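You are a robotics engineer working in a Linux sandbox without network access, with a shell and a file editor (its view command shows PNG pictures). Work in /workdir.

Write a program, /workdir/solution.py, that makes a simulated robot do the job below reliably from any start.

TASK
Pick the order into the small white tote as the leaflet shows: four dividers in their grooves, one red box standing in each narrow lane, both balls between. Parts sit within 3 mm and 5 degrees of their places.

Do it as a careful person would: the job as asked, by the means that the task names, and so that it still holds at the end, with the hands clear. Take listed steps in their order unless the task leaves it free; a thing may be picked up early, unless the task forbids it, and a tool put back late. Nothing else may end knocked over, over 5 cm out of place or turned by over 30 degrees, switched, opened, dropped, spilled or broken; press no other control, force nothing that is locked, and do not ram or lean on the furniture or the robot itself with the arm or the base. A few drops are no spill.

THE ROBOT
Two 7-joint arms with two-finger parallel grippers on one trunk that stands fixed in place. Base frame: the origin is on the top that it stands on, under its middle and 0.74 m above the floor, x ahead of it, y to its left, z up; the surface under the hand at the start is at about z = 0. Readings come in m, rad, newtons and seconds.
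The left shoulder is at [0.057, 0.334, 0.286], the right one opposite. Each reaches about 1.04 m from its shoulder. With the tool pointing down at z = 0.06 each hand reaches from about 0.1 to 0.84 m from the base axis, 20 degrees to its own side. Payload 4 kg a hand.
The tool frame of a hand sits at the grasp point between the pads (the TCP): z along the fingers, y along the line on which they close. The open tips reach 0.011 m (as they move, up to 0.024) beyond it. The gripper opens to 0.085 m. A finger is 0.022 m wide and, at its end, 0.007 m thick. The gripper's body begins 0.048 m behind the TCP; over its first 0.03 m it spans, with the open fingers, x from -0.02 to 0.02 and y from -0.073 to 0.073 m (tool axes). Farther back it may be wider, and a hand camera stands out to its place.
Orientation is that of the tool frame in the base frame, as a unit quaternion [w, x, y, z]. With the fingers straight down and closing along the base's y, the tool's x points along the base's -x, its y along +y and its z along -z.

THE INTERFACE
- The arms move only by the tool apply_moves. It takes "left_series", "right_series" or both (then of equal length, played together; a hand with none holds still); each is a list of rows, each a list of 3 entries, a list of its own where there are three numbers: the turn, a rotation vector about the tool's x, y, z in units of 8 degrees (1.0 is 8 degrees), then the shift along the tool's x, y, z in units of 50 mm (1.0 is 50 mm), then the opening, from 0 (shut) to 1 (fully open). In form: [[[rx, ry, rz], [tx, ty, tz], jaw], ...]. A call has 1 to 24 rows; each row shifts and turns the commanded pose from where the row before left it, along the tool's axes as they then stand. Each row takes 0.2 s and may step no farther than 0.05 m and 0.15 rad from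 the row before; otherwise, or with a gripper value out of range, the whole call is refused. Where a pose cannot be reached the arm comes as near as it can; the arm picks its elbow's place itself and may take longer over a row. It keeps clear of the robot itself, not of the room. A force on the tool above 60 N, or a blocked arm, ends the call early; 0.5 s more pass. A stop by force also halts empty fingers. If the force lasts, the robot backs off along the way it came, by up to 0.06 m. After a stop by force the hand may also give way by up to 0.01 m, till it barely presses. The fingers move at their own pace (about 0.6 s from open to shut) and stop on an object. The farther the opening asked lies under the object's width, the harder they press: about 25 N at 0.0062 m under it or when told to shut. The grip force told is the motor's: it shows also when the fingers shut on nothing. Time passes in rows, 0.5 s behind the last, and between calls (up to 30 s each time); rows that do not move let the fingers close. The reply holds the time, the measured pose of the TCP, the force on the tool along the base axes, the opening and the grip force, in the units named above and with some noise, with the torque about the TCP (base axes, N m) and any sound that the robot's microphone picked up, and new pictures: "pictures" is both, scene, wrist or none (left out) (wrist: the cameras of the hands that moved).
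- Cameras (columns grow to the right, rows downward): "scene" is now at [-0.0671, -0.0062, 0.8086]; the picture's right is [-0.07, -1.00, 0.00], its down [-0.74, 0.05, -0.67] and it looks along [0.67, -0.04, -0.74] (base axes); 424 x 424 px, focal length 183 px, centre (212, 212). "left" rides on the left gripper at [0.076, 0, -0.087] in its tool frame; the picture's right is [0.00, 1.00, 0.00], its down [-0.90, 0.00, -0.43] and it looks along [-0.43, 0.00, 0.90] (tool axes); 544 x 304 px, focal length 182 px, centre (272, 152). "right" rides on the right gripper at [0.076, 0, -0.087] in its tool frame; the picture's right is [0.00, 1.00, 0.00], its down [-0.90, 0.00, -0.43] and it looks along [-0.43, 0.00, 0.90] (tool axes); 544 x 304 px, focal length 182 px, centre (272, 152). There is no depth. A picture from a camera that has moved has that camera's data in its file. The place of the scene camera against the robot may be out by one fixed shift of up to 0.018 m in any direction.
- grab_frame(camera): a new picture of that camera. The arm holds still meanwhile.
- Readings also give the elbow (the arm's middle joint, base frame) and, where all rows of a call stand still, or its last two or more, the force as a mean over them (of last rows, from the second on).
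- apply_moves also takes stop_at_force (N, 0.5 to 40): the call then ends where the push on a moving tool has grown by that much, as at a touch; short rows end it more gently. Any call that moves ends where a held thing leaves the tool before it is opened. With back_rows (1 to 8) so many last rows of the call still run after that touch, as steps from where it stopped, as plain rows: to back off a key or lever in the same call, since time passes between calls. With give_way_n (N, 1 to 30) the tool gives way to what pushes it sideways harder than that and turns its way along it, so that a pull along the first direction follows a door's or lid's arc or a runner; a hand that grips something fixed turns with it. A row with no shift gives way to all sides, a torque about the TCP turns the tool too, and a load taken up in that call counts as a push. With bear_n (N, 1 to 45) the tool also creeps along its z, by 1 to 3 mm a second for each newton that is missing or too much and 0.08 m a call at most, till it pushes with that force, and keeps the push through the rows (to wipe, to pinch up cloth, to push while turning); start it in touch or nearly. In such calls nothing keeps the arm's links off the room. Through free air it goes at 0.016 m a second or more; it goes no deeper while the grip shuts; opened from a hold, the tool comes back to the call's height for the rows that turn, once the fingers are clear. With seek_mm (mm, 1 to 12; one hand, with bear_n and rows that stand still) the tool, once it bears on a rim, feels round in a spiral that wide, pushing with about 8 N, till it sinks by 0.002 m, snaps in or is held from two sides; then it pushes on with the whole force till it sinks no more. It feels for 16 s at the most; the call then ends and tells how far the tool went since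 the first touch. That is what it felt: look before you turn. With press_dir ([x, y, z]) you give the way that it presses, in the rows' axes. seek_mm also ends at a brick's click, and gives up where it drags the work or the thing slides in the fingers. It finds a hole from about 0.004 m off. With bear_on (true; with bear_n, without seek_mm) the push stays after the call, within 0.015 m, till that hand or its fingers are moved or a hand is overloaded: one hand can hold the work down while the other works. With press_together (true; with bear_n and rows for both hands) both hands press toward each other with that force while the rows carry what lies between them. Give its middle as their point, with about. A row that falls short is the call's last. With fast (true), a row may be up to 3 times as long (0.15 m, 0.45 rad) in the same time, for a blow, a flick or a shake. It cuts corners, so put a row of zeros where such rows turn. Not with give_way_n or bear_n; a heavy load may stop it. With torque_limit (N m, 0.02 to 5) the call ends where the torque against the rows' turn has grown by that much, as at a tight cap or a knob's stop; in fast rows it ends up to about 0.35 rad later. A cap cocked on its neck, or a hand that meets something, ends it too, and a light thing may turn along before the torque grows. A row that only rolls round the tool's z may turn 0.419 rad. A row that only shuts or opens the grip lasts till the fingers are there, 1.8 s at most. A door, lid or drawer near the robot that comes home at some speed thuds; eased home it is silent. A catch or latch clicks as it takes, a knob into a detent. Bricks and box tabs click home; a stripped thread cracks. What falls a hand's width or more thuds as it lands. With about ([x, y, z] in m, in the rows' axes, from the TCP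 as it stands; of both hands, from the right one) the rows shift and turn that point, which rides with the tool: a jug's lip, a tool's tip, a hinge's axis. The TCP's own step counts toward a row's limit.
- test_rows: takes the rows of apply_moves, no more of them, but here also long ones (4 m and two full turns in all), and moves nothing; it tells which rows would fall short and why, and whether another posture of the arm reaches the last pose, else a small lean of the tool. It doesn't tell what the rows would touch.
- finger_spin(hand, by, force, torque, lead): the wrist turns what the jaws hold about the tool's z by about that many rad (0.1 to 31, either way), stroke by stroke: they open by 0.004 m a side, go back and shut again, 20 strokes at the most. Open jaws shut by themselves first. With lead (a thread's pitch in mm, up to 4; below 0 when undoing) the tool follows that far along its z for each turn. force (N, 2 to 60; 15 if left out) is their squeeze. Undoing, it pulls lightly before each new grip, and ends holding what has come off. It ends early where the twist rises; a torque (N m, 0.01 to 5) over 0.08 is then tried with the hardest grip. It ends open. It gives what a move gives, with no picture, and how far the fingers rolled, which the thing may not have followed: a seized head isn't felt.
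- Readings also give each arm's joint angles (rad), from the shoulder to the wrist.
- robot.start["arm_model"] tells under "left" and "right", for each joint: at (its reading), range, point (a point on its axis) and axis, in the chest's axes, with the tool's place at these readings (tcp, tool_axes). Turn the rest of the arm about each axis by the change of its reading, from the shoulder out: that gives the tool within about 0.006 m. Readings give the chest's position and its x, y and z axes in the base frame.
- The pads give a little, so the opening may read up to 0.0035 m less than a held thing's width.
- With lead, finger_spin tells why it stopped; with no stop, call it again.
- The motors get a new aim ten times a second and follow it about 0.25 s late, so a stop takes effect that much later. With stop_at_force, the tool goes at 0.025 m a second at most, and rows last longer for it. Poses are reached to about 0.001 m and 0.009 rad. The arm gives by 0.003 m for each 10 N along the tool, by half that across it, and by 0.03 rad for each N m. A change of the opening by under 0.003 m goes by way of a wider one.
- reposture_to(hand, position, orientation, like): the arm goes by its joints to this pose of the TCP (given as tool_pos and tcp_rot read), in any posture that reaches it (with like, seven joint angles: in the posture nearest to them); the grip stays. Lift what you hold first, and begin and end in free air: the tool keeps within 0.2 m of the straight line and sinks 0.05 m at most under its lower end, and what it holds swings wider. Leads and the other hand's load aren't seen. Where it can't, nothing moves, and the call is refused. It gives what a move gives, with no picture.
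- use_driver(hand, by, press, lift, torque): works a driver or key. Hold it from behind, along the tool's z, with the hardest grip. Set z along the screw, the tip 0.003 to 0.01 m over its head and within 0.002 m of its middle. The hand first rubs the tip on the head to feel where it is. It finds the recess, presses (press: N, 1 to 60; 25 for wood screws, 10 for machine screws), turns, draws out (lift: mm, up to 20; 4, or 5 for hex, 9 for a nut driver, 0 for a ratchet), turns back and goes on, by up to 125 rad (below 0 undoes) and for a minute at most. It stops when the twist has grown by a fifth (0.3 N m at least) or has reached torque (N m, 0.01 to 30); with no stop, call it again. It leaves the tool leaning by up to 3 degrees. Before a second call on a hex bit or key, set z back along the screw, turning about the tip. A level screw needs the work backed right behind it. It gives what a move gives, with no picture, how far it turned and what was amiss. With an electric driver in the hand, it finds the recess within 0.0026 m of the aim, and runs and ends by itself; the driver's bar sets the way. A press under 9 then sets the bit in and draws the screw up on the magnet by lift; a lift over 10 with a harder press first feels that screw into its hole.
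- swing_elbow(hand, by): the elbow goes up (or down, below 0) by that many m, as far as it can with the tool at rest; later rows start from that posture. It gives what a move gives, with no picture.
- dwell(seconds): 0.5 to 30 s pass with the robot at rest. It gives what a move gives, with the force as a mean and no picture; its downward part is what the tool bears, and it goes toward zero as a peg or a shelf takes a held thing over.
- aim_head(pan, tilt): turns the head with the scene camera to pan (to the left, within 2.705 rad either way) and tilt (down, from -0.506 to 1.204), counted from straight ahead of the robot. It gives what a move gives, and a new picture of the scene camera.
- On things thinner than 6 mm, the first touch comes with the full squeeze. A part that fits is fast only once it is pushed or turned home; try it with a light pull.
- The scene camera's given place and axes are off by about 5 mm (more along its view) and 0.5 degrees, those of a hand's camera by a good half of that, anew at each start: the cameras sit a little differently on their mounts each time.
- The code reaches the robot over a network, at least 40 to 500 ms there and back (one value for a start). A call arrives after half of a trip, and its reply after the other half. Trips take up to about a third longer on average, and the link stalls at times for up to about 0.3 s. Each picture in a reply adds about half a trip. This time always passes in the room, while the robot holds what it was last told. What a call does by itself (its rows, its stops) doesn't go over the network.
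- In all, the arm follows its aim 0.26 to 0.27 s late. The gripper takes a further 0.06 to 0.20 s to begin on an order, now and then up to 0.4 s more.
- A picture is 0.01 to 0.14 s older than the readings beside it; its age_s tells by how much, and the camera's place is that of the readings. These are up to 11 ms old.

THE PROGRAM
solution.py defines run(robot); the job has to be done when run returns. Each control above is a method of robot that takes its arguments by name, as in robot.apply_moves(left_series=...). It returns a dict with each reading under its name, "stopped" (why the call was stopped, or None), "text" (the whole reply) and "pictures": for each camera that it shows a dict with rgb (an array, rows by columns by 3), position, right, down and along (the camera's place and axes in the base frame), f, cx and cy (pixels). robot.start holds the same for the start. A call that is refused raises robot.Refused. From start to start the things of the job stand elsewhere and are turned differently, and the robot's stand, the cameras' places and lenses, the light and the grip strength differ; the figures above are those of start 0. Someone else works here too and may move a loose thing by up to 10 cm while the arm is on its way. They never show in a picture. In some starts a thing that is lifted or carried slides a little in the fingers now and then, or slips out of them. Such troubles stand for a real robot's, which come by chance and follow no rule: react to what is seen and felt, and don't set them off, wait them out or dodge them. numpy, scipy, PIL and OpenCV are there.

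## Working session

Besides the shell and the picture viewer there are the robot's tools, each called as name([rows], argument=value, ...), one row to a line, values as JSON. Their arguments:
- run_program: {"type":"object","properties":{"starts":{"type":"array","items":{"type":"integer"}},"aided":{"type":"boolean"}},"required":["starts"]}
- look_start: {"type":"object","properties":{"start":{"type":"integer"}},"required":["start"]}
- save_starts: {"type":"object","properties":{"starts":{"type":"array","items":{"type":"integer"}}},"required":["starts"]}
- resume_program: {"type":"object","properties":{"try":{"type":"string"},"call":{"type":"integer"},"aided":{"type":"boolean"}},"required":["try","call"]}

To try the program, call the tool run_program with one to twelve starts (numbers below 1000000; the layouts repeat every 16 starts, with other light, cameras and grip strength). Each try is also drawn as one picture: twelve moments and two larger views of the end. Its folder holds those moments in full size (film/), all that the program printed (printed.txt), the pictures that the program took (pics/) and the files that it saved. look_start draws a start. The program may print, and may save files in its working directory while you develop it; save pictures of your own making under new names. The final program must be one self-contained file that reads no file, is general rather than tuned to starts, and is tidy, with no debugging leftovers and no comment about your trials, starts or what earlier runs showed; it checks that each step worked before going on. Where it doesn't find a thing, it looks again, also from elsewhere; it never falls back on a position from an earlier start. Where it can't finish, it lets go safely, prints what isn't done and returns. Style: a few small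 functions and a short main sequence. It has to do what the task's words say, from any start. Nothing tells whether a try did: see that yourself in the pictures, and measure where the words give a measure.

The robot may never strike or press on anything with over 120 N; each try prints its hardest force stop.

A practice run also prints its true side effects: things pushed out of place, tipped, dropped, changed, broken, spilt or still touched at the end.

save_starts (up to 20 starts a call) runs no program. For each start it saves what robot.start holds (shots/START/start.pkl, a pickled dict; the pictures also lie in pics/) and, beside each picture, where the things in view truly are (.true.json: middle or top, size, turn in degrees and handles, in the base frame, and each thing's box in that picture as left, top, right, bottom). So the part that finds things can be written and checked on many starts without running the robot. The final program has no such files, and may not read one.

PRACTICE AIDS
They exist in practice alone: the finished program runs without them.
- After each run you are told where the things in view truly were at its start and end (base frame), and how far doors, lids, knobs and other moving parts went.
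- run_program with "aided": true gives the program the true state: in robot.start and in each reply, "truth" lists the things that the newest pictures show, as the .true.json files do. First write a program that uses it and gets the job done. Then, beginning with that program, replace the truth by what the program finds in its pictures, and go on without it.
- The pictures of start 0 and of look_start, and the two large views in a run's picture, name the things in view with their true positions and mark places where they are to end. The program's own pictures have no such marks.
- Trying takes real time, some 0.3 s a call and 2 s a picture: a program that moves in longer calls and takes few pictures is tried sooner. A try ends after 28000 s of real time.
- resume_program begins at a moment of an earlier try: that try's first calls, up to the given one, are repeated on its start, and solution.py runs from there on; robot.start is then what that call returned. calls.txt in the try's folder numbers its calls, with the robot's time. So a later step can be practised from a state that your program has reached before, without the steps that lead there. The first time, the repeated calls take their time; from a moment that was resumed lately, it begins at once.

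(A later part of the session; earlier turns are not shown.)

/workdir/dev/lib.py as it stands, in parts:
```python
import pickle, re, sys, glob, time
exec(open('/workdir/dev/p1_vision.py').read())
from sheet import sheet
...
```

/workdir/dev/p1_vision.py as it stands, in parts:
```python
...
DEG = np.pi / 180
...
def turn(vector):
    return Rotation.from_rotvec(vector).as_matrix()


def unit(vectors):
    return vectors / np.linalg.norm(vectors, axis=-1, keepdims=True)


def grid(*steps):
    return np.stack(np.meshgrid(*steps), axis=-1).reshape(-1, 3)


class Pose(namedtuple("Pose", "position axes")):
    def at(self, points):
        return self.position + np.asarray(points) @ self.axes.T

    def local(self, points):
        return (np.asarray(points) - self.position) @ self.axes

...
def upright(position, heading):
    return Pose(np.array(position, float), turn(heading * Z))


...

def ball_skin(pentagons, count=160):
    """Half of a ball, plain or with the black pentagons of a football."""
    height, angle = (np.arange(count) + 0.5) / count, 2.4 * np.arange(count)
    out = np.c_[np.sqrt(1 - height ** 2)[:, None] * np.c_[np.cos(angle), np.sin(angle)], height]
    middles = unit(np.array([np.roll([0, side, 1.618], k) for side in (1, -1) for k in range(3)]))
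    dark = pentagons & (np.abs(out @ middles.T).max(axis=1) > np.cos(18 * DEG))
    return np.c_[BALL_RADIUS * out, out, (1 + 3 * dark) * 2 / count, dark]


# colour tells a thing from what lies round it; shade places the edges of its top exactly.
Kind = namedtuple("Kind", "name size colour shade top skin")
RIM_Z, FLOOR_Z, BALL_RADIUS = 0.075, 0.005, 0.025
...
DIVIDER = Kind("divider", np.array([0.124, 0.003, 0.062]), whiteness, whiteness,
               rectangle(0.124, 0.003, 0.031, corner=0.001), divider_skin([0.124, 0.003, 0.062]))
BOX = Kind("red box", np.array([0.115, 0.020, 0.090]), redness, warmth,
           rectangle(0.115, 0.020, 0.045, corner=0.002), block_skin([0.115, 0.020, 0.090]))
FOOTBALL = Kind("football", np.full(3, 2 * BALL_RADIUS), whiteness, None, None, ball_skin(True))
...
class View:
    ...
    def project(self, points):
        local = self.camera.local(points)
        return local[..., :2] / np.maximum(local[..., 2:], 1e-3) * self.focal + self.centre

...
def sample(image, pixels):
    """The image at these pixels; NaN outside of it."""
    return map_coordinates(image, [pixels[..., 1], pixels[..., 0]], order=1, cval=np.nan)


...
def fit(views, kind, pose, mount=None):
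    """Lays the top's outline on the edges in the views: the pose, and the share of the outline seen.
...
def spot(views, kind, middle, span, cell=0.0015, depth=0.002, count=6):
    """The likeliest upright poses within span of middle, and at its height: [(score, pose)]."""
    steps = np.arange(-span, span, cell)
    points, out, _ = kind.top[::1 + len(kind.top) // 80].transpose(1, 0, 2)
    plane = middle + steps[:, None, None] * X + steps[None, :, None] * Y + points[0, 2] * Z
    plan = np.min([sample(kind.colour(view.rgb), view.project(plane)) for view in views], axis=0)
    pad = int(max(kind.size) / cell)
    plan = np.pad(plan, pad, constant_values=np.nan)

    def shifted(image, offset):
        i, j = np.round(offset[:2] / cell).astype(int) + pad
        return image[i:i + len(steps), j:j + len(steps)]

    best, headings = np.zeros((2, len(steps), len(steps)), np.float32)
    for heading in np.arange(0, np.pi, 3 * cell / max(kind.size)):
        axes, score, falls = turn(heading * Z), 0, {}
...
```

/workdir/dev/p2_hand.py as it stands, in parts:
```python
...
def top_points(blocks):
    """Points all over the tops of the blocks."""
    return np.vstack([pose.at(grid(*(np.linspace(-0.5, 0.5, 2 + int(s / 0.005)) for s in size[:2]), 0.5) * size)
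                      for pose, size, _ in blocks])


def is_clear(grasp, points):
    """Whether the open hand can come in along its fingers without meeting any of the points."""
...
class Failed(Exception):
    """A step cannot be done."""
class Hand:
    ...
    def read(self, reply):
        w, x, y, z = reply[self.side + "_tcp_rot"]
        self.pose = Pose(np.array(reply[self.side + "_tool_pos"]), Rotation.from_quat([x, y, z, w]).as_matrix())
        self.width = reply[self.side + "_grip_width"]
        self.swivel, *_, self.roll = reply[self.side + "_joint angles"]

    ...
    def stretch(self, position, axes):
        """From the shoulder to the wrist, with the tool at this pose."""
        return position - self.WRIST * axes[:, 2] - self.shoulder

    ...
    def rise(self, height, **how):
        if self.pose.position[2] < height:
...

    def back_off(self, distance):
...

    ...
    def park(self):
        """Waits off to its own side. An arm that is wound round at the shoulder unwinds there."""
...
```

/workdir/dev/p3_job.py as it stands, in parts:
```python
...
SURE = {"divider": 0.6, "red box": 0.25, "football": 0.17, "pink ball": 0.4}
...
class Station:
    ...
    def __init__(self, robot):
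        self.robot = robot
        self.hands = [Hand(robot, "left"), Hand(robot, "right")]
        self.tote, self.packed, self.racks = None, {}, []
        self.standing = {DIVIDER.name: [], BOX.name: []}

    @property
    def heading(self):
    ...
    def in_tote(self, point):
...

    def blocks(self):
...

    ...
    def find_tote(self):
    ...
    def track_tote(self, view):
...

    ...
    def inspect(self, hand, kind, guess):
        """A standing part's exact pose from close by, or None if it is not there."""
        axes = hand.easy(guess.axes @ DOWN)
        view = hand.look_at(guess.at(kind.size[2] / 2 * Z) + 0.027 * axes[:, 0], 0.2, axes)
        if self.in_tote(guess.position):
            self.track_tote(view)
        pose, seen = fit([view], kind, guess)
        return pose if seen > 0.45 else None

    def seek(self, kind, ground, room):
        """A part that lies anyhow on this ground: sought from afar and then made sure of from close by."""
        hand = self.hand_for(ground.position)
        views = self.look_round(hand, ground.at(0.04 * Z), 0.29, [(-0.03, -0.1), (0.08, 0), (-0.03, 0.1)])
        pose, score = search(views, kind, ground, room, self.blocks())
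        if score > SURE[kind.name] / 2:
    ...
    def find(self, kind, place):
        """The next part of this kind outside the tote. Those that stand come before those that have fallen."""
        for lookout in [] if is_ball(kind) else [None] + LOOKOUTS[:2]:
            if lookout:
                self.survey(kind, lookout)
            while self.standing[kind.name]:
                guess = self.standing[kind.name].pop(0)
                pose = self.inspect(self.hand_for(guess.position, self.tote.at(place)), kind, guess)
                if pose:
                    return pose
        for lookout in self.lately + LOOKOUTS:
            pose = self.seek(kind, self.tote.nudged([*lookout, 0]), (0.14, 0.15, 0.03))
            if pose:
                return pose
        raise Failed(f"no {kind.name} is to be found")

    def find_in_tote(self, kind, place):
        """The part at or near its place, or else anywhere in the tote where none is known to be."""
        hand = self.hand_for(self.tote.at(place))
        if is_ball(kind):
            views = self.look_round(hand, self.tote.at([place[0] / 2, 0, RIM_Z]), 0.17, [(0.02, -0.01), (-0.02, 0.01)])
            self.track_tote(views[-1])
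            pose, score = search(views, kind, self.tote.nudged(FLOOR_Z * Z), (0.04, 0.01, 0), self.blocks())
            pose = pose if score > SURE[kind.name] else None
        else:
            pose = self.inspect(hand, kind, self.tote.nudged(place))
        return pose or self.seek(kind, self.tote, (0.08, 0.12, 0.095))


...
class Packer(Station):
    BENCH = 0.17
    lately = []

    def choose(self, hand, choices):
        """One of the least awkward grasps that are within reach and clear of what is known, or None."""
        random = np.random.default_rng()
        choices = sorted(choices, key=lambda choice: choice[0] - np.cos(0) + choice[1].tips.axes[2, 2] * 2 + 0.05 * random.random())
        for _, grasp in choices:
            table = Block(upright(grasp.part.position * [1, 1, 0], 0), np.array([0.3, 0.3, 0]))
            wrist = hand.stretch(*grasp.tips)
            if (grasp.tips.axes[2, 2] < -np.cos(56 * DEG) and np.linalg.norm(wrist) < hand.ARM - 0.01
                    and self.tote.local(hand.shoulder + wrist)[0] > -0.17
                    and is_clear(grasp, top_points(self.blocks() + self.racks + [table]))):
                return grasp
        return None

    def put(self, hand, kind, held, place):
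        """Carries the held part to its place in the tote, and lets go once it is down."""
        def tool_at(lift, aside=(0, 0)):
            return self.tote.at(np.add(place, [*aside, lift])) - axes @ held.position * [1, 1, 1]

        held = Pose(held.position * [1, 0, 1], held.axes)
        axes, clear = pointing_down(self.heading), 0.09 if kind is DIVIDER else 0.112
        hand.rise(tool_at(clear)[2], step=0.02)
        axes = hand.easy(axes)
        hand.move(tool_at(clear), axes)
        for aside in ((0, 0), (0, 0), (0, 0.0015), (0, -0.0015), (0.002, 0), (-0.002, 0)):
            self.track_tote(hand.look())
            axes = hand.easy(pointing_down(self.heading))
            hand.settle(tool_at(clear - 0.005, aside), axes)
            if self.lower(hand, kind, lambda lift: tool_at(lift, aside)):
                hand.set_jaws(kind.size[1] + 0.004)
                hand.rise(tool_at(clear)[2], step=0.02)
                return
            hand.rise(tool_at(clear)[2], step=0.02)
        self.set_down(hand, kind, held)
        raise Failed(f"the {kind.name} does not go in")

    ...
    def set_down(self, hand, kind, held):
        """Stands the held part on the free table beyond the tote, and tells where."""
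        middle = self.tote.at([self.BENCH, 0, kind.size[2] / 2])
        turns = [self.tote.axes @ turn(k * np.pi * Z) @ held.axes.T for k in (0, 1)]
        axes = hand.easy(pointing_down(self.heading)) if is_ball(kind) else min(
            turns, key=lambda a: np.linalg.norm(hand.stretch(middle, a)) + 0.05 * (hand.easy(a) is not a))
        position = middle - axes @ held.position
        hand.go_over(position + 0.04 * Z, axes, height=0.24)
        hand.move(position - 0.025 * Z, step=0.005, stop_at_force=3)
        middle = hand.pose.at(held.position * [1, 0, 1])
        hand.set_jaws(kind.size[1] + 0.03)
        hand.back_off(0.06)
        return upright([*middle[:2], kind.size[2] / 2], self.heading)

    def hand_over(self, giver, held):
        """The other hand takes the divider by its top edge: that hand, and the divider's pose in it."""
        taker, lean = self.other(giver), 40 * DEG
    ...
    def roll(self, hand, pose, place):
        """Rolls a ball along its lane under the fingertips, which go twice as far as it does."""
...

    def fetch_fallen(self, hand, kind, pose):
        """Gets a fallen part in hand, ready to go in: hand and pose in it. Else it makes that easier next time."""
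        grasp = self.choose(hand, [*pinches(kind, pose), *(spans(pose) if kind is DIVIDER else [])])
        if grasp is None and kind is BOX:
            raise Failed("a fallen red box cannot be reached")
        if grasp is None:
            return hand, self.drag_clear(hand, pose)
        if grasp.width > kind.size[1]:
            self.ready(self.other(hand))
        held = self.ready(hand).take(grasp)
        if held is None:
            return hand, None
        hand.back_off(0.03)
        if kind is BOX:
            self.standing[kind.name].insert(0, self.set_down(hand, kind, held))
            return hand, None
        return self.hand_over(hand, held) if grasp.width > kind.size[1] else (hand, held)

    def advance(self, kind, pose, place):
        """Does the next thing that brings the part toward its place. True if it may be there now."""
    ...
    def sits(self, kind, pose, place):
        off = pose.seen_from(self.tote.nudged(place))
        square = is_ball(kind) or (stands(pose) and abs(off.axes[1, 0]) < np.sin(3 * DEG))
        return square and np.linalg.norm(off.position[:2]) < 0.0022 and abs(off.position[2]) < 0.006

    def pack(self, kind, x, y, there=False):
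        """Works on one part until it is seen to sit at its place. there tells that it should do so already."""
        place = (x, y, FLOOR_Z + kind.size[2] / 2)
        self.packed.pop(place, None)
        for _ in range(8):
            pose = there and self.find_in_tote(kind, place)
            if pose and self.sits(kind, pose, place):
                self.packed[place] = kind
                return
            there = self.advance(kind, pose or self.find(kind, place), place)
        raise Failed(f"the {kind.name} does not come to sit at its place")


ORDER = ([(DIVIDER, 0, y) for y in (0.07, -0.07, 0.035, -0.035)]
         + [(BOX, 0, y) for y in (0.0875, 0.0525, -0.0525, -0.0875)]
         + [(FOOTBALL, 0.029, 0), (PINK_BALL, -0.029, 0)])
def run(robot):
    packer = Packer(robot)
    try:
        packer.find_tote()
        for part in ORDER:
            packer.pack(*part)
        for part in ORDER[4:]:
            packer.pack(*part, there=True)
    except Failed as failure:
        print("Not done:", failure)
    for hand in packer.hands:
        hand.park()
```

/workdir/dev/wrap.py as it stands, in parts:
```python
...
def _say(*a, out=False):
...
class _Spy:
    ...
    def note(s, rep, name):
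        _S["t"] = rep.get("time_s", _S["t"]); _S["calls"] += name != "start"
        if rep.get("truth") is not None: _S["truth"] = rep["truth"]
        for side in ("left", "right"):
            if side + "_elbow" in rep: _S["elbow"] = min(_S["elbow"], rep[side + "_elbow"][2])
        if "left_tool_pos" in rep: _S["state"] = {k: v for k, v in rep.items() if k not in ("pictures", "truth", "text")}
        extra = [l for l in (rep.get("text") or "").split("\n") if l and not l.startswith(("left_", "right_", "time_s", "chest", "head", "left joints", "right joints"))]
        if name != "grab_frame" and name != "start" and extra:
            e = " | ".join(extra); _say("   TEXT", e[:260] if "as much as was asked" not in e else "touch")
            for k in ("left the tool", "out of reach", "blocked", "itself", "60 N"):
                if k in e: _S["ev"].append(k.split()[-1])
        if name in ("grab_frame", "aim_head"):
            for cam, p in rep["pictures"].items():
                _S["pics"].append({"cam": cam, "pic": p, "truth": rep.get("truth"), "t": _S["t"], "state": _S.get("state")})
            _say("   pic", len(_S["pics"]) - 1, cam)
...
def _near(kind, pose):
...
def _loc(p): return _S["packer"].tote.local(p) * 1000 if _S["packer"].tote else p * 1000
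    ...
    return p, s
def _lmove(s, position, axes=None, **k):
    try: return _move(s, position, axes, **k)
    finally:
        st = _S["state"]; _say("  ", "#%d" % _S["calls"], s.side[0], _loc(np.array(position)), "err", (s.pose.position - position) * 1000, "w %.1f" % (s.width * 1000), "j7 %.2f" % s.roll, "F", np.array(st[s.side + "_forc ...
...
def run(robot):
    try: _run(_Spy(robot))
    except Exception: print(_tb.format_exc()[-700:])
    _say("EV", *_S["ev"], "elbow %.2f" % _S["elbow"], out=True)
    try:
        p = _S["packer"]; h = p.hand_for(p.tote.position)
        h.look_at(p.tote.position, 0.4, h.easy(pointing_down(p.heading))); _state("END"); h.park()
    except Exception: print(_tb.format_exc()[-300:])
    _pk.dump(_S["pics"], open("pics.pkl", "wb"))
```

```bash
cd /workdir/dev; python - <<'E'
import re
s=open('p1_vision.py').read()
old=s[s.index('def ball_skin('):s.index('# colour tells a thing')]
new='''def half_sphere(count):
    height, angle = (np.arange(count) + 0.5) / count, 2.4 * np.arange(count)
    return np.c_[np.sqrt(1 - height ** 2)[:, None] * np.c_[np.cos(angle), np.sin(angle)], height]


def blackness(out):
    """From 0 to 1, how far the football is black in these directions: its pentagons are, its hexagons are not."""
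    def nearest(*faces):
        middles = [np.roll(np.multiply(face, [1, side, 1]), k) for face in faces for side in (1, -1) for k in range(3)]
        return np.abs(out @ unit(np.array(middles)).T).max(axis=1)

    return 0.5 + 0.5 * np.tanh((0.974 * nearest((0, 1, 1.618)) - nearest((1, 1, 1), (0, 1.618, 0.618))) / 0.03)


def ball_skin(patterned):
    """Half of a ball. Each spot stands for the opposite one as well."""
    out = half_sphere(160)
    dark = patterned & (blackness(out) > 0.5)
    return np.c_[BALL_RADIUS * out, out, (1 + 3 * dark) * 2 / len(out), dark]


'''
s=s.replace(old,new)
s+='''

def fit_football(views, pose):
    """The football's exact place on its ground, from laying its pattern on the pictures."""
    def placed(values):
        return Pose(pose.position + 0.001 * np.r_[values[:2], 0], pose.axes @ turn(0.04 * values[2:]))

    def misses(values):
        ball, result = placed(values), []
        for view in views:
            out = sphere[sphere @ unit(view.camera.position - pose.position) > 0.4]
            seen = np.nan_to_num(sample(view.rgb[..., 0], view.project(ball.position + BALL_RADIUS * out)))
            white = 1 - blackness(out @ ball.axes)
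            lighting = np.c_[np.ones(len(out)), white, white[:, None] * out]
            result.append(seen - lighting @ np.linalg.lstsq(lighting, seen, rcond=None)[0])
        return np.concatenate(result)

    sphere = np.vstack([half_sphere(750), -half_sphere(750)])
    return placed(least_squares(misses, np.zeros(5), method="lm").x)
'''
s=s.replace('return map_coordinates(image, [pixels[..., 1], pixels[..., 0]], order=1, cval=np.nan)','return map_coordinates(image, [pixels[..., 1], pixels[..., 0]], output=float, order=1, cval=np.nan)')
s=s.replace('plan = np.pad(plan, pad, constant_values=np.nan)','plan = np.pad(np.float32(plan), pad, constant_values=np.nan)')
open('p1_vision.py','w').write(s)

s=open('p3_job.py').read()
s=s.replace('''        if self.in_tote(guess.position):
            self.track_tote(view)
        pose, seen = fit([view], kind, guess)
        return pose if seen > 0.45 else None
''','''        if self.in_tote(guess.position):
            self.track_tote(view)
        pose, seen = fit([view], kind, guess)
        ridge = pose.at(grid(np.linspace(-0.4, 0.4, 20), 0, 0.5) * kind.size)
        if seen < 0.45 or not np.median(sample(kind.colour(view.rgb), view.project(ridge))) > 0.12:
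            return None
        if kind is DIVIDER and self.in_tote(pose.position):
            return Pose(self.tote.at(self.tote.local(pose.position) * [0, 1, 1]), pose.axes)  # it spans the tote
        return pose
''')
s=s.replace('''            pose = pose if score > SURE[kind.name] else None
        else:
''','''            pose = None if score < SURE[kind.name] else fit_football(views, pose) if kind is FOOTBALL else pose
        else:
''')
s=s.replace('''        self.standing = {DIVIDER.name: [], BOX.name: []}
''','''        self.standing = {DIVIDER.name: [], BOX.name: []}
        self.last_seen = []
''').replace('self.lately','self.last_seen').replace("    lately = []\n","")
old=s[s.index('        random = np.random.default_rng()\n        choices'):s.index('    def put(')]
new='''        random, known = np.random.default_rng(), top_points(self.blocks() + self.racks)
        ranked = [(cost + 2 * grasp.tips.axes[2, 2] + 0.05 * random.random(), grasp) for cost, grasp in choices]
        for _, grasp in sorted(ranked, key=lambda choice: choice[0]):
            wrist = hand.stretch(*grasp.tips)
            table = grasp.tips.position * [1, 1, 0] + grid(*[np.arange(-0.1, 0.1, 0.004)] * 2, 0)
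            if (grasp.tips.axes[2, 2] < -np.cos(56 * DEG) and np.linalg.norm(wrist) < hand.ARM - 0.01
                    and self.tote.local(hand.shoulder + wrist)[0] > -0.17 and is_clear(grasp, np.r_[known, table])):
                return grasp
        return None

'''
s=s.replace(old,new)
s=s.replace(" - axes @ held.position * [1, 1, 1]"," - axes @ held.position")
s=s.replace('for aside in ((0, 0), (0, 0), (0, 0.0015), (0, -0.0015), (0.002, 0), (-0.002, 0)):','for aside in ((0, 0), (0.003, 0), (-0.005, 0)):')
s=s.replace('''                hand.rise(tool_at(clear)[2], step=0.02)
                return
            hand.rise(tool_at(clear)[2], step=0.02)
        self.set_down(hand, kind, held)
        raise Failed(f"the {kind.name} does not go in")
''','''                hand.rise(tool_at(clear)[2], step=0.02)
                return
            hand.rise(tool_at(clear)[2], step=0.02)
        self.set_down(hand, kind, held)
''')
s=s.replace('''        hand.back_off(0.06)
        return upright([*middle[:2], kind.size[2] / 2], self.heading)
''','''        hand.back_off(0.06)
        self.last_seen = [(self.BENCH, 0)]
        if kind is BOX:
            self.standing[BOX.name].insert(0, upright([*middle[:2], kind.size[2] / 2], self.heading))
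''').replace('"""Stands the held part on the free table beyond the tote, and tells where."""','"""Stands the held part on the free table beyond the tote, to be taken anew from there."""')
s=s.replace('''            self.standing[kind.name].insert(0, self.set_down(hand, kind, held))
            return hand, None
''','''            return hand, self.set_down(hand, kind, held)
''')
s=s.replace("np.linalg.norm(off.position[:2]) < 0.0022","np.linalg.norm(off.position[:2]) < 0.0021")
old=s[s.index('        for _ in range(8):\n            pose = there'):s.index('ORDER = (')]
new='''        for tries_left in range(10, -1, -1):
            pose = there and self.find_in_tote(kind, place)
            if pose and self.sits(kind, pose, place):
                self.packed[place] = kind
                return
            if tries_left:
                there = self.advance(kind, pose or self.find(kind, place), place)
        raise Failed(f"the {kind.name} does not come to sit at its place")


'''
s=s.replace(old,new)
s=s.replace('''        print("Not done:", failure)
''','''        done = [place[:2] for place in packer.packed]
        print(f"Stopped: {failure}. Not packed:", ", ".join(kind.name for kind, x, y in ORDER if (x, y) not in done))
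''')
open('p3_job.py','w').write(s)

s=open('wrap.py').read()
s=s.replace("def _lmove(","""_ff = fit_football
def fit_football(views, pose):
    p = _ff(views, pose); _say("polish football", _loc(p.position), _near(FOOTBALL, p)); return p
def _lmove(""")
open('wrap.py','w').write(s)
E
cat > inject1.py <<'E'


# ======== development only: let parts go on purpose to exercise the recovery ========
_D = {"f": None}
_rows = Hand.rows
def _drop_rows(s, position, axes, step):
    rows = _rows(s, position, axes, step)
    if _D["f"] is not None and s.held_width and np.linalg.norm((position - s.pose.position)[:2]) > 0.08:
        lo, hi = _D["f"]; tote = _S["packer"].tote; y0, y1 = tote.local(s.pose.position)[1], tote.local(position)[1]
        y = np.sign(y0) * _D["rng"].uniform(max(lo, np.sign(y0) * y1), min(hi, abs(y0)))
        k = int(np.clip((y - y0) / (y1 - y0) * len(rows) - 0.3, 0, len(rows) - 1))
        for r in rows[k:]: r[2] = (s.held_width + 0.008) / 0.085
        _D["f"] = None; _D["dropped"] = True; _S["ev"].append("DROP%d" % (y * 1000)); _say("DROP", y)
    return rows
Hand.rows = _drop_rows
_mv = Hand.move
def _drop_move(s, *a, **k):
    r = _mv(s, *a, **k)
    if _D.pop("dropped", False): s.held_width = None; raise Slipped
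    return r
Hand.move = _drop_move
def run(robot):
    p = Packer(robot); p.find_tote()
    rng = _D["rng"] = np.random.default_rng(int(sum(robot.start["left_joint angles"]) * 1e4) % 9973)
    picks = [rng.integers(lo, hi) for lo, hi in _GROUPS]
    for i, part in enumerate(ORDER[:_UPTO]):
        _D["f"] = _ZONE if i in picks else None
        if i in _SKIP: continue
        try: p.pack(*part)
        except Failed as e: _S["ev"].append("FAILED(%s)" % str(e)[-22:]); _say("FAILED", e)
    for h in p.hands: h.park()
E
cat > mode.sh <<'E'
#!/bin/bash
# mode.sh groups upto zone skip
cd /workdir/dev; (cat inject1.py; echo "_GROUPS, _UPTO, _ZONE, _SKIP = $1, $2, $3, ${4:-[]}") > /tmp/inj.py; ./build.sh /tmp/inj.py
E
chmod +x mode.sh; ./mode.sh "[(0,4)]" 4 "(-1,1)"; python - <<'E'
import sys; sys.path.insert(0,'/workdir/dev')
exec(open('/workdir/dev/t_foot2.py').read().split("if __name__")[0])
for a,b,V,tote,pose,true in cases: print((tote.local(fit_football(V,pose).position)-true)[:2]*1000,end=' ')
E
```

```text
942 clean.py
[-1.   0.7] [-0.5  0.3] [-0.9  0.6] [-0.1 -0.4] [-0.6  0.2] [-0.7 -0.1] [-0.5  0.4] [-0.9  0.5] [-0.8 -0.4] [-0.8  0.6] 
```

run_program(starts=[16,18,19,20,21,22,23,24], aided=true)

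```text
start 16: the program ran to its end; ended at 1611 s after 1006 calls; force stops 2, the hardest at 60 N; side effects: none; picture: runs/017_start16/film.png
truly, at the start (base frame, m): short divider middle [0.44, 0.209, 0.036], turned 90.0 degrees; short divider middle [0.44, 0.251, 0.036], turned 90.0 degrees; short divider middle [0.44, 0.299, 0.036], turned 90.0 degrees; short divider middle [0.44, 0.341, 0.036], turned 90.0 degrees; small red box middle [0.475, -0.372, 0.05], turned -180.0 degrees; small red box middle [0.475, -0.317, 0.05], turned -180.0 degrees; small red box middle [0.475, -0.262, 0.05], turned -180.0 degrees; small red box middle [0.475, -0.207, 0.05], turned -180.0 degrees; toy football middle [0.595, 0.22, 0.029], turned 100.0 degrees; toy ball middle [0.595, 0.31, 0.029], turned 100.0 degrees; small order tote middle [0.475, 0.0, 0.038], turned 90.0 degrees; leaflet middle [0.212, -0.005, 0.133], turned 77.0 degrees
truly, at the end (base frame, m): short divider middle [0.463, -0.002, 0.007], turned -147.0 degrees; short divider middle [0.476, 0.07, 0.036], turned 90.0 degrees; short divider middle [0.476, -0.07, 0.039], turned 90.0 degrees; short divider middle [0.476, 0.035, 0.039], turned 90.0 degrees; small red box middle [0.481, -0.371, 0.05], turned -180.0 degrees; small red box middle [0.473, -0.033, 0.085], turned 179.0 degrees; small red box middle [0.475, -0.262, 0.05], turned -180.0 degrees; small red box middle [0.475, -0.207, 0.05], turned -180.0 degrees; toy football middle [0.595, 0.22, 0.029], turned 100.0 degrees; toy ball middle [0.595, 0.31, 0.029], turned 100.0 degrees
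1603.2 EV DROP94 SLIP(put) D D D miss N miss N N N N N N N N N N N N N N N N N N N miss N N N N N N N N N N N N N N N N N N N N tool N miss N N N N N N N N N N N N N N N N N N N N N N N N N N N N N N N N N N N N N N N N N N N N N N N N N N N N N N N N N N N N N N N N N N N N N N N N N N N N N N N N N N N N N N N N N N N N N N N N N N N N N N N N N N N N N N N N N N N N N N N N N N N N fallen drag N N N N N N N N N N N N N N N N N N N N N N N N N N N N N N N N N N N N N N N N N N N N N N N N N N N N N N N N N N N N N N N N N N N N N N N N N N N N N N N N N N N N N N N N N N N N N N N N N N N N N N N N N N N N N N N N N N N N N N N N N N N N N N N N N N fallen drag N N N N N N N N N N N N N N N N N N N N N N N N N N N N N N N N N N N N N N N N N N N N N N N N N N N N N N N N N N N N N N N N N N N N N N N N N N N N N N N N N N N N N N N N N N N N N N N N N N N N N N N N N N N N N N N N N N N N N N N fallen drag N N N N N N N N N N N N N N N N N N N N N N N N N N N N N N N N N N N N N N N N N N N N N N N N N N N N N N N N N N N N N N N N N N N N N N N N N N N N N N N N N N N N N N N N N N N N N N N N N N N N N N N N N N N N N N N N N N N N N N N N N N N fallen drag N N N N N N N N N N N N N N N N N N N N N N N N N N tool N miss FAILED(me to sit at its place) N N elbow 0.49
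1607.3 END d[-12, 33, -29] d1 d[1, 0, 3] d[1, 0, 3] r[7, -283, 0] r[-2, 19, 35] r[1, -174, 0] r[1, -119, 0] f[90, 220, -1] p[148, 310, -1]

start 18: the program ran to its end; ended at 471 s after 294 calls; force stops 0; side effects: none; picture: runs/017_start18/film.png
truly, at the start (base frame, m): short divider middle [0.39, 0.259, 0.036], turned 90.0 degrees; short divider middle [0.39, 0.301, 0.036], turned 90.0 degrees; short divider middle [0.39, 0.349, 0.036], turned 90.0 degrees; short divider middle [0.39, 0.391, 0.036], turned 90.0 degrees; small red box middle [0.425, -0.323, 0.05], turned 180.0 degrees; small red box middle [0.425, -0.268, 0.05], turned 180.0 degrees; small red box middle [0.425, -0.213, 0.05], turned 180.0 degrees; small red box middle [0.425, -0.158, 0.05], turned 180.0 degrees; toy football middle [0.545, 0.27, 0.029], turned 100.0 degrees; toy ball middle [0.545, 0.36, 0.029], turned 100.0 degrees; small order tote middle [0.425, 0.05, 0.038], turned 90.0 degrees; leaflet middle [0.2, -0.04, 0.133], turned 86.0 degrees
truly, at the end (base frame, m): short divider middle [0.425, 0.117, 0.036], turned 90.0 degrees; short divider middle [0.426, -0.022, 0.036], turned 90.0 degrees; short divider middle [0.425, 0.012, 0.036], turned 90.0 degrees; short divider middle [0.425, 0.083, 0.036], turned 90.0 degrees; small red box middle [0.424, -0.321, 0.05], turned 180.0 degrees; small red box middle [0.425, -0.267, 0.05], turned 180.0 degrees; small red box middle [0.425, -0.213, 0.05], turned 180.0 degrees; small red box middle [0.425, -0.158, 0.05], turned 180.0 degrees; toy football middle [0.545, 0.27, 0.029], turned 100.0 degrees; toy ball middle [0.545, 0.36, 0.029], turned 100.0 degrees
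 461.1 EV D D DROP278 SLIP(put) D miss fallen over D elbow 0.58
 466.1 END d1 d1 d1 d0 r[-1, -281, 0] r[0, -227, 0] r[0, -173, 0] r[0, -118, 0] f[91, 222, -1] p[149, 312, -1]

start 19: the program ran to its end; ended at 797 s after 506 calls; force stops 2, the hardest at 60 N; side effects: none; picture: runs/017_start19/film.png
truly, at the start (base frame, m): short divider middle [0.39, 0.259, 0.036], turned 90.0 degrees; short divider middle [0.39, 0.301, 0.036], turned 90.0 degrees; short divider middle [0.39, 0.349, 0.036], turned 90.0 degrees; short divider middle [0.39, 0.391, 0.036], turned 90.0 degrees; small red box middle [0.425, -0.322, 0.05], turned -180.0 degrees; small red box middle [0.425, -0.267, 0.05], turned -180.0 degrees; small red box middle [0.425, -0.212, 0.05], turned -180.0 degrees; small red box middle [0.425, -0.157, 0.05], turned -180.0 degrees; toy football middle [0.545, 0.27, 0.029], turned 100.0 degrees; toy ball middle [0.545, 0.36, 0.029], turned 100.0 degrees; leaflet middle [0.195, -0.017, 0.133], turned 81.0 degrees; small order tote middle [0.425, 0.05, 0.038], turned 90.0 degrees
truly, at the end (base frame, m): short divider middle [0.425, 0.12, 0.036], turned 90.0 degrees; short divider middle [0.423, 0.023, 0.007], turned 168.0 degrees; short divider middle [0.425, -0.019, 0.039], turned 90.0 degrees; short divider middle [0.424, 0.086, 0.038], turned 90.0 degrees; small red box middle [0.431, -0.322, 0.05], turned -180.0 degrees; small red box middle [0.451, -0.45, 0.135], turned 180.0 degrees; small red box middle [0.454, -0.451, 0.045], turned -180.0 degrees; small red box middle [0.425, -0.147, 0.051], turned -180.0 degrees; toy football middle [0.545, 0.27, 0.029], turned 100.0 degrees; toy ball middle [0.545,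 0.36, 0.029], turned 100.0 degrees
 788.4 EV D DROP3 SLIP(put) D D miss miss N miss N N N N N N N N N N N N N N N N N N N N N N N N N N N N N N N N N N N N N N N N N N N N N N N N N N N N N N N N N N N N N N N N N N N N N N N N N N N N N N N N N N N N N N N N N N N N N N N miss N N N N N N N tool N miss N N N N N N N N N N N N N N N N N N N N N N N N N N N N N N N N N N N N N N N N N N N N N N N N N N N N N N N N N N N N N N N N N N N N N N N N N N tool N miss N N N N N N N N N N N N N N N N N N N miss N N N N N N N N N N N N N N N N N N N N tool N miss FAILED(me to sit at its place) N N elbow 0.59
 793.3 END d1 d[-2, 7, -29] d[0, 0, 3] d2 r[6, -286, 0] r[26, -414, 85] r[29, -415, -5] r[0, -110, 1] f[91, 219, -1] p[149, 309, -1]

start 20: the program ran to its end; ended at 778 s after 500 calls; force stops 1, the hardest at 60 N; side effects: none; picture: runs/017_start20/film.png
truly, at the start (base frame, m): short divider middle [0.44, 0.209, 0.036], turned 90.0 degrees; short divider middle [0.44, 0.251, 0.036], turned 90.0 degrees; short divider middle [0.44, 0.299, 0.036], turned 90.0 degrees; short divider middle [0.44, 0.341, 0.036], turned 90.0 degrees; small red box middle [0.475, -0.372, 0.05], turned -180.0 degrees; small red box middle [0.475, -0.317, 0.05], turned -180.0 degrees; small red box middle [0.475, -0.262, 0.05], turned -180.0 degrees; small red box middle [0.475, -0.207, 0.05], turned -180.0 degrees; toy football middle [0.595, 0.22, 0.029], turned 100.0 degrees; toy ball middle [0.595, 0.31, 0.029], turned 100.0 degrees; small order tote middle [0.475, 0.0, 0.038], turned 90.0 degrees; leaflet middle [0.21, -0.05, 0.133], turned 93.0 degrees
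truly, at the end (base frame, m): short divider middle [0.477, 0.069, 0.036], turned 90.0 degrees; short divider middle [0.482, 0.005, 0.007], turned 171.0 degrees; short divider middle [0.478, -0.072, 0.036], turned 90.0 degrees; short divider middle [0.478, 0.034, 0.039], turned 90.0 degrees; small red box middle [0.483, -0.371, 0.05], turned -180.0 degrees; small red box middle [0.472, -0.034, 0.084], turned -180.0 degrees; small red box middle [0.464, -0.263, 0.05], turned -180.0 degrees; small red box middle [0.47, -0.208, 0.05], turned -180.0 degrees; toy football middle [0.595, 0.22, 0.029], turned 100.0 degrees; toy ball middle [0.595, 0.31, 0.029], turned 100.0 degrees
 768.2 EV D DROP61 SLIP(put) D D miss miss miss tool miss N miss N N N N N N N N N N N N N N N N N N N N N tool N miss N N N N N N N N N N N N N N N N N N N N N N N N N N N N fallen N N N N N N N miss N N N N N N N N N N N N N N N N N N N N N N N N N N N N fallen N N N N N N N N miss reach N N N N N N N N N N N N N N N N N N N N N N N N N N N N fallen N N N N N N N N N miss FAILED(me to sit at its place) reach N N elbow 0.50
 773.3 END d0 d[5, -29, -29] d1 d[1, 0, 3] r[6, -282, 0] r[-5, 19, 34] r[-13, -175, 0] r[-7, -120, 0] f[89, 221, -1] p[147, 311, -1]

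start 21: the program ran to its end; ended at 730 s after 402 calls; force stops 0; side effects: none; picture: runs/017_start21/film.png
truly, at the start (base frame, m): short divider middle [0.44, 0.259, 0.036], turned 90.0 degrees; short divider middle [0.44, 0.301, 0.036], turned 90.0 degrees; short divider middle [0.44, 0.349, 0.036], turned 90.0 degrees; short divider middle [0.44, 0.391, 0.036], turned 90.0 degrees; small red box middle [0.475, -0.322, 0.05], turned -180.0 degrees; small red box middle [0.475, -0.267, 0.05], turned -180.0 degrees; small red box middle [0.475, -0.212, 0.05], turned -180.0 degrees; small red box middle [0.475, -0.157, 0.05], turned -180.0 degrees; toy football middle [0.595, 0.27, 0.029], turned 100.0 degrees; toy ball middle [0.595, 0.36, 0.029], turned 100.0 degrees; small order tote middle [0.475, 0.05, 0.038], turned 90.0 degrees; leaflet middle [0.204, -0.017, 0.133], turned 79.0 degrees
truly, at the end (base frame, m): short divider middle [0.473, 0.015, 0.036], turned 90.0 degrees; short divider middle [0.474, 0.119, 0.036], turned 89.0 degrees; short divider middle [0.473, -0.021, 0.036], turned 90.0 degrees; short divider middle [0.474, 0.085, 0.036], turned 90.0 degrees; small red box middle [0.481, -0.322, 0.05], turned -179.0 degrees; small red box middle [0.475, -0.267, 0.05], turned -180.0 degrees; small red box middle [0.475, -0.212, 0.05], turned -180.0 degrees; small red box middle [0.475, -0.157, 0.05], turned -180.0 degrees; toy football middle [0.595, 0.27, 0.029], turned 100.0 degrees; toy ball middle [0.595, 0.36, 0.029], turned 100.0 degrees
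 719.7 EV DROP171 SLIP(put) D D D fallen drag miss tool miss tool miss fallen over D elbow 0.49
 725.1 END d1 d1 d0 d1 r[11, -283, 0] r[4, -228, 0] r[4, -173, 0] r[3, -118, 0] f[90, 222, -1] p[147, 312, -1]

start 22: the program ran to its end; ended at 700 s after 493 calls; force stops 0; side effects: none; picture: runs/017_start22/film.png
truly, at the start (base frame, m): short divider middle [0.53, 0.402, 0.036], turned 45.0 degrees; short divider middle [0.559, 0.432, 0.036], turned 45.0 degrees; short divider middle [0.594, 0.466, 0.036], turned 45.0 degrees; short divider middle [0.623, 0.495, 0.036], turned 45.0 degrees; small red box middle [0.143, -0.034, 0.05], turned 135.0 degrees; small red box middle [0.182, 0.005, 0.05], turned 135.0 degrees; small red box middle [0.221, 0.044, 0.05], turned 135.0 degrees; small red box middle [0.26, 0.083, 0.05], turned 135.0 degrees; toy football middle [0.647, 0.3, 0.029], turned 55.0 degrees; toy ball middle [0.711, 0.364, 0.029], turned 55.0 degrees; small order tote middle [0.407, 0.23, 0.038], turned 45.0 degrees; leaflet middle [0.246, 0.54, 0.133], turned 42.0 degrees
truly, at the end (base frame, m): short divider middle [0.454, 0.279, 0.036], turned 45.0 degrees; short divider middle [0.355, 0.18, 0.036], turned 45.0 degrees; short divider middle [0.521, 0.318, 0.01], turned 45.0 degrees; short divider middle [0.38, 0.204, 0.036], turned 45.0 degrees; small red box middle [0.143, -0.034, 0.05], turned 135.0 degrees; small red box middle [0.182, 0.005, 0.05], turned 135.0 degrees; small red box middle [0.221, 0.044, 0.05], turned 135.0 degrees; small red box middle [0.26, 0.083, 0.05], turned 135.0 degrees; toy football middle [0.647, 0.3, 0.029], turned 55.0 degrees; toy ball middle [0.711, 0.364, 0.029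], turned 55.0 degrees; leaflet middle [0.246, 0.54, 0.133], turned 42.0 degrees; small order tote middle [0.404, 0.23, 0.038], turned 45.0 degrees
 693.7 EV D D DROP156 SLIP(put) off[-21, -35, 54] fallen miss off[-21, -36, 55] fallen miss off[-22, -35, 55] fallen miss off[-21, -36, 55] fallen miss off[-21, -36, 54] fallen miss off[-20, -36, 54] fallen miss off[-21, -35, 56] fallen miss off[-21, -35, 55] fallen miss off[-21, -35, 56] fallen miss off[-21, -35, 54] FAILED(me to sit at its place) D elbow 0.48
 697.5 END d1 d1 d[21, 75, -26] d1 r[2, -284, 0] r[2, -229, 0] r[2, -173, 0] r[2, -118, 0] f[94, 221, -1] p[152, 312, -1]

start 23: the program ran to its end; ended at 309 s after 220 calls; force stops 0; side effects: none; picture: runs/017_start23/film.png
truly, at the start (base frame, m): short divider middle [0.44, 0.309, 0.036], turned 90.0 degrees; short divider middle [0.44, 0.351, 0.036], turned 90.0 degrees; short divider middle [0.44, 0.399, 0.036], turned 90.0 degrees; short divider middle [0.44, 0.441, 0.036], turned 90.0 degrees; small red box middle [0.475, -0.272, 0.05], turned -180.0 degrees; small red box middle [0.475, -0.217, 0.05], turned -180.0 degrees; small red box middle [0.475, -0.162, 0.05], turned -180.0 degrees; small red box middle [0.475, -0.107, 0.05], turned -180.0 degrees; toy football middle [0.595, 0.32, 0.029], turned 100.0 degrees; toy ball middle [0.595, 0.41, 0.029], turned 100.0 degrees; leaflet middle [0.22, -0.01, 0.133], turned 87.0 degrees; small order tote middle [0.475, 0.1, 0.038], turned 90.0 degrees
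truly, at the end (base frame, m): short divider middle [0.475, 0.171, 0.036], turned 90.0 degrees; short divider middle [0.475, 0.032, 0.036], turned 90.0 degrees; short divider middle [0.475, 0.137, 0.036], turned 90.0 degrees; short divider middle [0.475, 0.067, 0.036], turned 90.0 degrees; small red box middle [0.475, -0.272, 0.05], turned -180.0 degrees; small red box middle [0.475, -0.217, 0.05], turned -180.0 degrees; small red box middle [0.475, -0.162, 0.05], turned -180.0 degrees; small red box middle [0.475, -0.107, 0.05], turned -180.0 degrees; toy football middle [0.595, 0.32, 0.029], turned 100.0 degrees; toy ball middle [0.595, 0.41, 0.029], turned 100.0 degrees
 302.0 EV D D D DROP235 SLIP(put) off[-21, 8, 60] fallen miss D elbow 0.57
 306.3 END d1 d0 d0 d0 r[1, -286, 0] r[1, -231, 0] r[1, -176, 0] r[1, -121, 0] f[90, 218, -1] p[148, 308, -1]

start 24: the program ran to its end; ended at 1504 s after 935 calls; force stops 5, the hardest at 72 N; side effects: none; picture: runs/017_start24/film.png
truly, at the start (base frame, m): short divider middle [0.44, 0.209, 0.036], turned 90.0 degrees; short divider middle [0.44, 0.251, 0.036], turned 90.0 degrees; short divider middle [0.44, 0.299, 0.036], turned 90.0 degrees; short divider middle [0.44, 0.341, 0.036], turned 90.0 degrees; small red box middle [0.475, -0.373, 0.05], turned 180.0 degrees; small red box middle [0.475, -0.318, 0.05], turned 180.0 degrees; small red box middle [0.475, -0.263, 0.05], turned 180.0 degrees; small red box middle [0.475, -0.208, 0.05], turned 180.0 degrees; toy football middle [0.595, 0.22, 0.029], turned 100.0 degrees; toy ball middle [0.595, 0.31, 0.029], turned 100.0 degrees; small order tote middle [0.475, 0.0, 0.038], turned 90.0 degrees; leaflet middle [0.208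, 0.033, 0.133], turned 97.0 degrees
truly, at the end (base frame, m): short divider middle [0.472, 0.069, 0.036], turned 90.0 degrees; short divider middle [0.472, -0.071, 0.036], turned 90.0 degrees; short divider middle [0.645, 0.029, 0.002], turned -90.0 degrees; short divider middle [0.472, 0.034, 0.036], turned 90.0 degrees; small red box middle [0.469, -0.372, 0.05], turned -180.0 degrees; small red box middle [0.47, -0.052, 0.083], turned 178.0 degrees; small red box middle [0.475, -0.263, 0.05], turned 180.0 degrees; small red box middle [0.475, -0.208, 0.05], turned -180.0 degrees; toy football middle [0.595, 0.22, 0.029], turned 100.0 degrees; toy ball middle [0.595, 0.31, 0.029], turned 100.0 degrees
1496.5 EV D D DROP121 SLIP(put) off[-24, -36, 56] fallen miss off[-23, -35, 55] fallen miss off[-23, -36, 55] fallen miss off[-22, -36, 57] fallen miss off[-23, -36, 55] fallen miss off[-23, -37, 56] fallen miss off[-23, -35, 57] fallen miss D fallen drag fallen over tool SLIP(hand_over) off[0, -6, 0] N miss fallen over tool SLIP(hand_over) fallen over bench off[0, -4, 0] miss off[0, -3, 0] tool miss miss N miss FAILED(me to sit at its place) elbow 0.42
1501.0 END d1 d1 d[172, -5, -34] d1 r[-5, -283, 0] r[-3, 2, 33] r[1, -175, 0] r[1, -120, 0] f[94, 221, -1] p[152, 311, -1]
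```

```bash
cd /workdir/dev; python - <<'E'
s=open('wrap.py').read()
s=s.replace('''for k in ("left the tool", "out of reach", "blocked", "itself", "60 N"):
                if k in e: _S["ev"].append(k.split()[-1])''','''for k in ("left the tool", "out of reach", "blocked", "itself", "60 N"):
                if k in e and (k != "60 N" or k in (rep.get("stopped") or "")): _S["ev"].append(k.split()[-1])''')
s=s.replace('''_say("EV", *_S["ev"], "elbow''','''_say("EV", " ".join(_S["ev"])[:420], "elbow''')
open('wrap.py','w').write(s)
E
cat > show.sh <<'E'
#!/bin/bash
# show.sh run from to : the log without plain moves
awk -v a=$2 -v b=$3 '$1>=a && $1<=b' /workdir/runs/$1/log.txt | grep -vE "${4:-#[0-9]+ [lr] |   pic |fit tote|TEXT}" | cut -c1-${5:-190}
E
chmod +x show.sh; ./show.sh 017_start16 60 480; grep -m3 "60 N" ../runs/017_start16/log.txt | cut -c1-300
```

```text
  61.8 fit divider [471.2  67.7  36. ] 0.28 seen 0.32 moved [-4.4 -2.7  0. ] err [ 8.2 69.7 29. ] yaw 23.3 tilt 90
  72.8 search divider 0.47 at [-20.6 -30.4  75.5] up [-0.95, -0.01, 0.3] err [ -8.5 -27.4  68.5] yaw 24.3 tilt 90 room (0.08, 0.12, 0.095) 6s
  86.5 search divider 0.53 at [-11.   -4.2  13.8] up [0.93, -0.29, -0.21] err [ 1.2 -1.2  6.8] yaw 5.2 tilt 90 room (0.035, 0.035, 0.095) 5s
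 100.3 spot divider 1.6s [(0.99, 440, 340, 0), (0.95, 442, 301, 0), (0.95, 440, 250, 0), (0.48, 428, 202, 0), (0.43, 512, 340, 0), (0.41, 515, 301, 0)]
 105.3 fit divider [440.1 249.7  36. ] -0.16 seen 0.72 moved [-0.4 -0.1  0. ] err [ 0.1 -1.3 -0. ] yaw -0.2 tilt 3
 105.3 > take #72
 114.0 > put #78 left divider
 130.6 fit divider [474.3  70.1  36. ] -0.40 seen 0.85 moved [-1.3 -0.2  0. ] err [-1.7  0.1 -0. ] yaw -0.4 tilt 0
 130.6 > sits #90 divider
 130.6 > pack #90 divider -0.07
 134.6 fit divider [440.5 301.3  36. ] -0.16 seen 0.69 moved [-1.5  0.5  0. ] err [ 0.5  2.3 -0. ] yaw -0.2 tilt 3
 134.6 > take #93
 143.6 > put #100 left divider
 170.6 spot tote 1.1s [(1.0, 473, -6, 0)]
 188.5 fit divider [474.  -70.2  36. ] -0.14 seen 0.87 moved [-2.3  0.5  0. ] err [-2.  -0.2 -3. ] yaw -0.1 tilt 1
 188.5 > sits #129 divider
 188.5 > pack #129 divider 0.035
 197.4 fit divider [439.  340.3  36. ] 0.29 seen 0.93 moved [-1.5  0.5  0. ] err [-1.  -0.7 -0. ] yaw 0.3 tilt 3
 197.4 > take #134
 204.1 > put #139 left divider
 220.8 fit divider [475.5  35.1  36. ] -0.48 seen 0.93 moved [-0.3 -0.3  0. ] err [-1.5  0.1 -3. ] yaw -0.5 tilt 0
 220.8 > sits #152 divider
 220.8 > pack #152 divider -0.035
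 229.6 spot divider 1.3s [(0.78, 477, 71, 0), (0.49, 474, 33, 179), (0.44, 455, 117, 0), (0.43, 428, 212, 0), (0.42, 381, 71, 0), (0.42, 429, 338, 0)]
 240.0 spot divider 1.5s [(0.81, 477, -379, 0), (0.78, 479, -319, 0), (0.67, 479, -259, 0), (0.66, 479, -198, 179), (0.62, 474, -67, 0), (0.58, 467, -243, 0)]
 244.3 fit divider [ 476.3 -319.3   36. ] 0.04 seen 0.62 moved [-2.6  0.2  0. ] err [   0.3 -249.3   -3. ] yaw 0.0 tilt 1
 244.3 > take #172
 253.4 > put #179 right divider
 272.5 fit divider [472.1 -35.1  36. ] -1.63 seen 0.26 moved [-4.7  0.1  0. ] err [  9.1 -33.1  29. ] yaw -29.6 tilt 90
 282.8 search divider 0.41 at [-79.2  36.8 158.6] up [0.24, 0.89, 0.39] err [-65.7  38.2 151.6] yaw -3.2 tilt 90 room (0.08, 0.12, 0.095) 8s
 299.2 search divider 0.44 at [-53.2  48.1  77.4] up [0.98, 0.05, 0.17] err [-52.7  12.5  38.4] yaw 1.8 tilt 0 room (0.035, 0.035, 0.095) 8s
 310.7 fit divider [ 480.7 -382.9   36. ] 0.75 seen 0.59 moved [ 3.4 -3.4  0. ] err [   4.7 -312.9   -3. ] yaw 0.8 tilt 1
 310.7 > take #220
 332.4 spot divider 1.9s [(0.71, 480, 71, 0), (0.58, 476, 32, 0), (0.44, 429, 337, 0), (0.44, 429, 202, 0), (0.42, 498, 104, 179), (0.42, 408, 70, 2)]
 343.5 spot divider 1.6s [(0.82, 488, -379, 0), (0.73, 479, -197, 179), (0.72, 479, -259, 0), (0.64, 482, -70, 0), (0.48, 477, -244, 0), (0.47, 467, -338, 0)]
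 348.9 fit divider [ 488.3 -381.4   36. ] 1.62 seen 0.71 moved [ 0.6 -2.5  0. ] err [  12.3 -311.4   -3. ] yaw 1.6 tilt 1
 348.9 > take #250
 364.1 spot divider 1.9s [(0.69, 480, 71, 0), (0.56, 476, 32, 0), (0.43, 429, 347, 0), (0.43, 429, 202, 0), (0.41, 471, 106, 0), (0.4, 267, 70, 19)]
 376.2 spot divider 1.6s [(0.83, 488, -379, 0), (0.73, 479, -197, 179), (0.72, 488, -70, 0), (0.67, 477, -259, 0), (0.54, 464, -317, 0), (0.52, 519, -361, 2)]
 381.7 fit divider [ 487.9 -382.1   36. ] 1.58 seen 0.68 moved [ 0.1 -3.2  0. ] err [  11.9 -312.1   -3. ] yaw 1.6 tilt 1
 381.7 > take #274
 395.8 spot divider 1.8s [(0.71, 477, 71, 0), (0.58, 473, 32, 0), (0.43, 429, 338, 0), (0.41, 473, 106, 0), (0.41, 429, 202, 0), (0.39, 308, 83, 19)]
 407.3 spot divider 1.8s [(0.82, 486, -379, 0), (0.63, 485, -259, 0), (0.6, 476, -68, 0), (0.56, 479, -197, 179), (0.54, 468, -244, 0), (0.47, 495, -115, 0)]
 413.0 fit divider [ 486.3 -382.    36. ] 1.58 seen 0.72 moved [ 0.1 -3.2  0. ] err [  10.3 -312.    -3. ] yaw 1.6 tilt 1
 413.0 > take #298
 429.4 spot divider 1.7s [(0.7, 477, 71, 0), (0.65, 477, 34, 179), (0.45, 429, 202, 0), (0.43, 455, 119, 0), (0.42, 429, 251, 0), (0.41, 405, 70, 2)]
 440.8 spot divider 1.8s [(0.78, 483, -379, 0), (0.73, 483, -70, 0), (0.65, 479, -259, 0), (0.57, 480, -197, 179), (0.5, 465, -338, 0), (0.48, 473, -364, 2)]
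 446.4 fit divider [ 482.  -375.9   36. ] -3.84 seen 0.26 moved [-1.2  2.9  0. ] err [   6.  -305.9   -3. ] yaw -3.8 tilt 1
 457.2 search divider 0.11 at [  65.4 -489.2   82.1] up [0.77, -0.33, 0.54] err [  64.6 -420.2   43.1] yaw 17.0 tilt 1 room (0.14, 0.15, 0.03) 7s
 476.9 search divider 0.12 at [-109.9  129.9   89.5] up [0.18, 0.59, 0.78] err [-109.2   59.4   53.5] yaw 0.2 tilt 0 room (0.14, 0.15, 0.03) 8s
 352.4    TEXT stops so far: 1, the hardest at 60 N | stopped in row 2 (right hand): the force on the tool passed its limit at 60 N (the readings are from after the stop); the commanded pose is now the measured one
 354.8    TEXT stops so far: 1, the hardest at 60 N
 356.0    TEXT stops so far: 1, the hardest at 60 N
```

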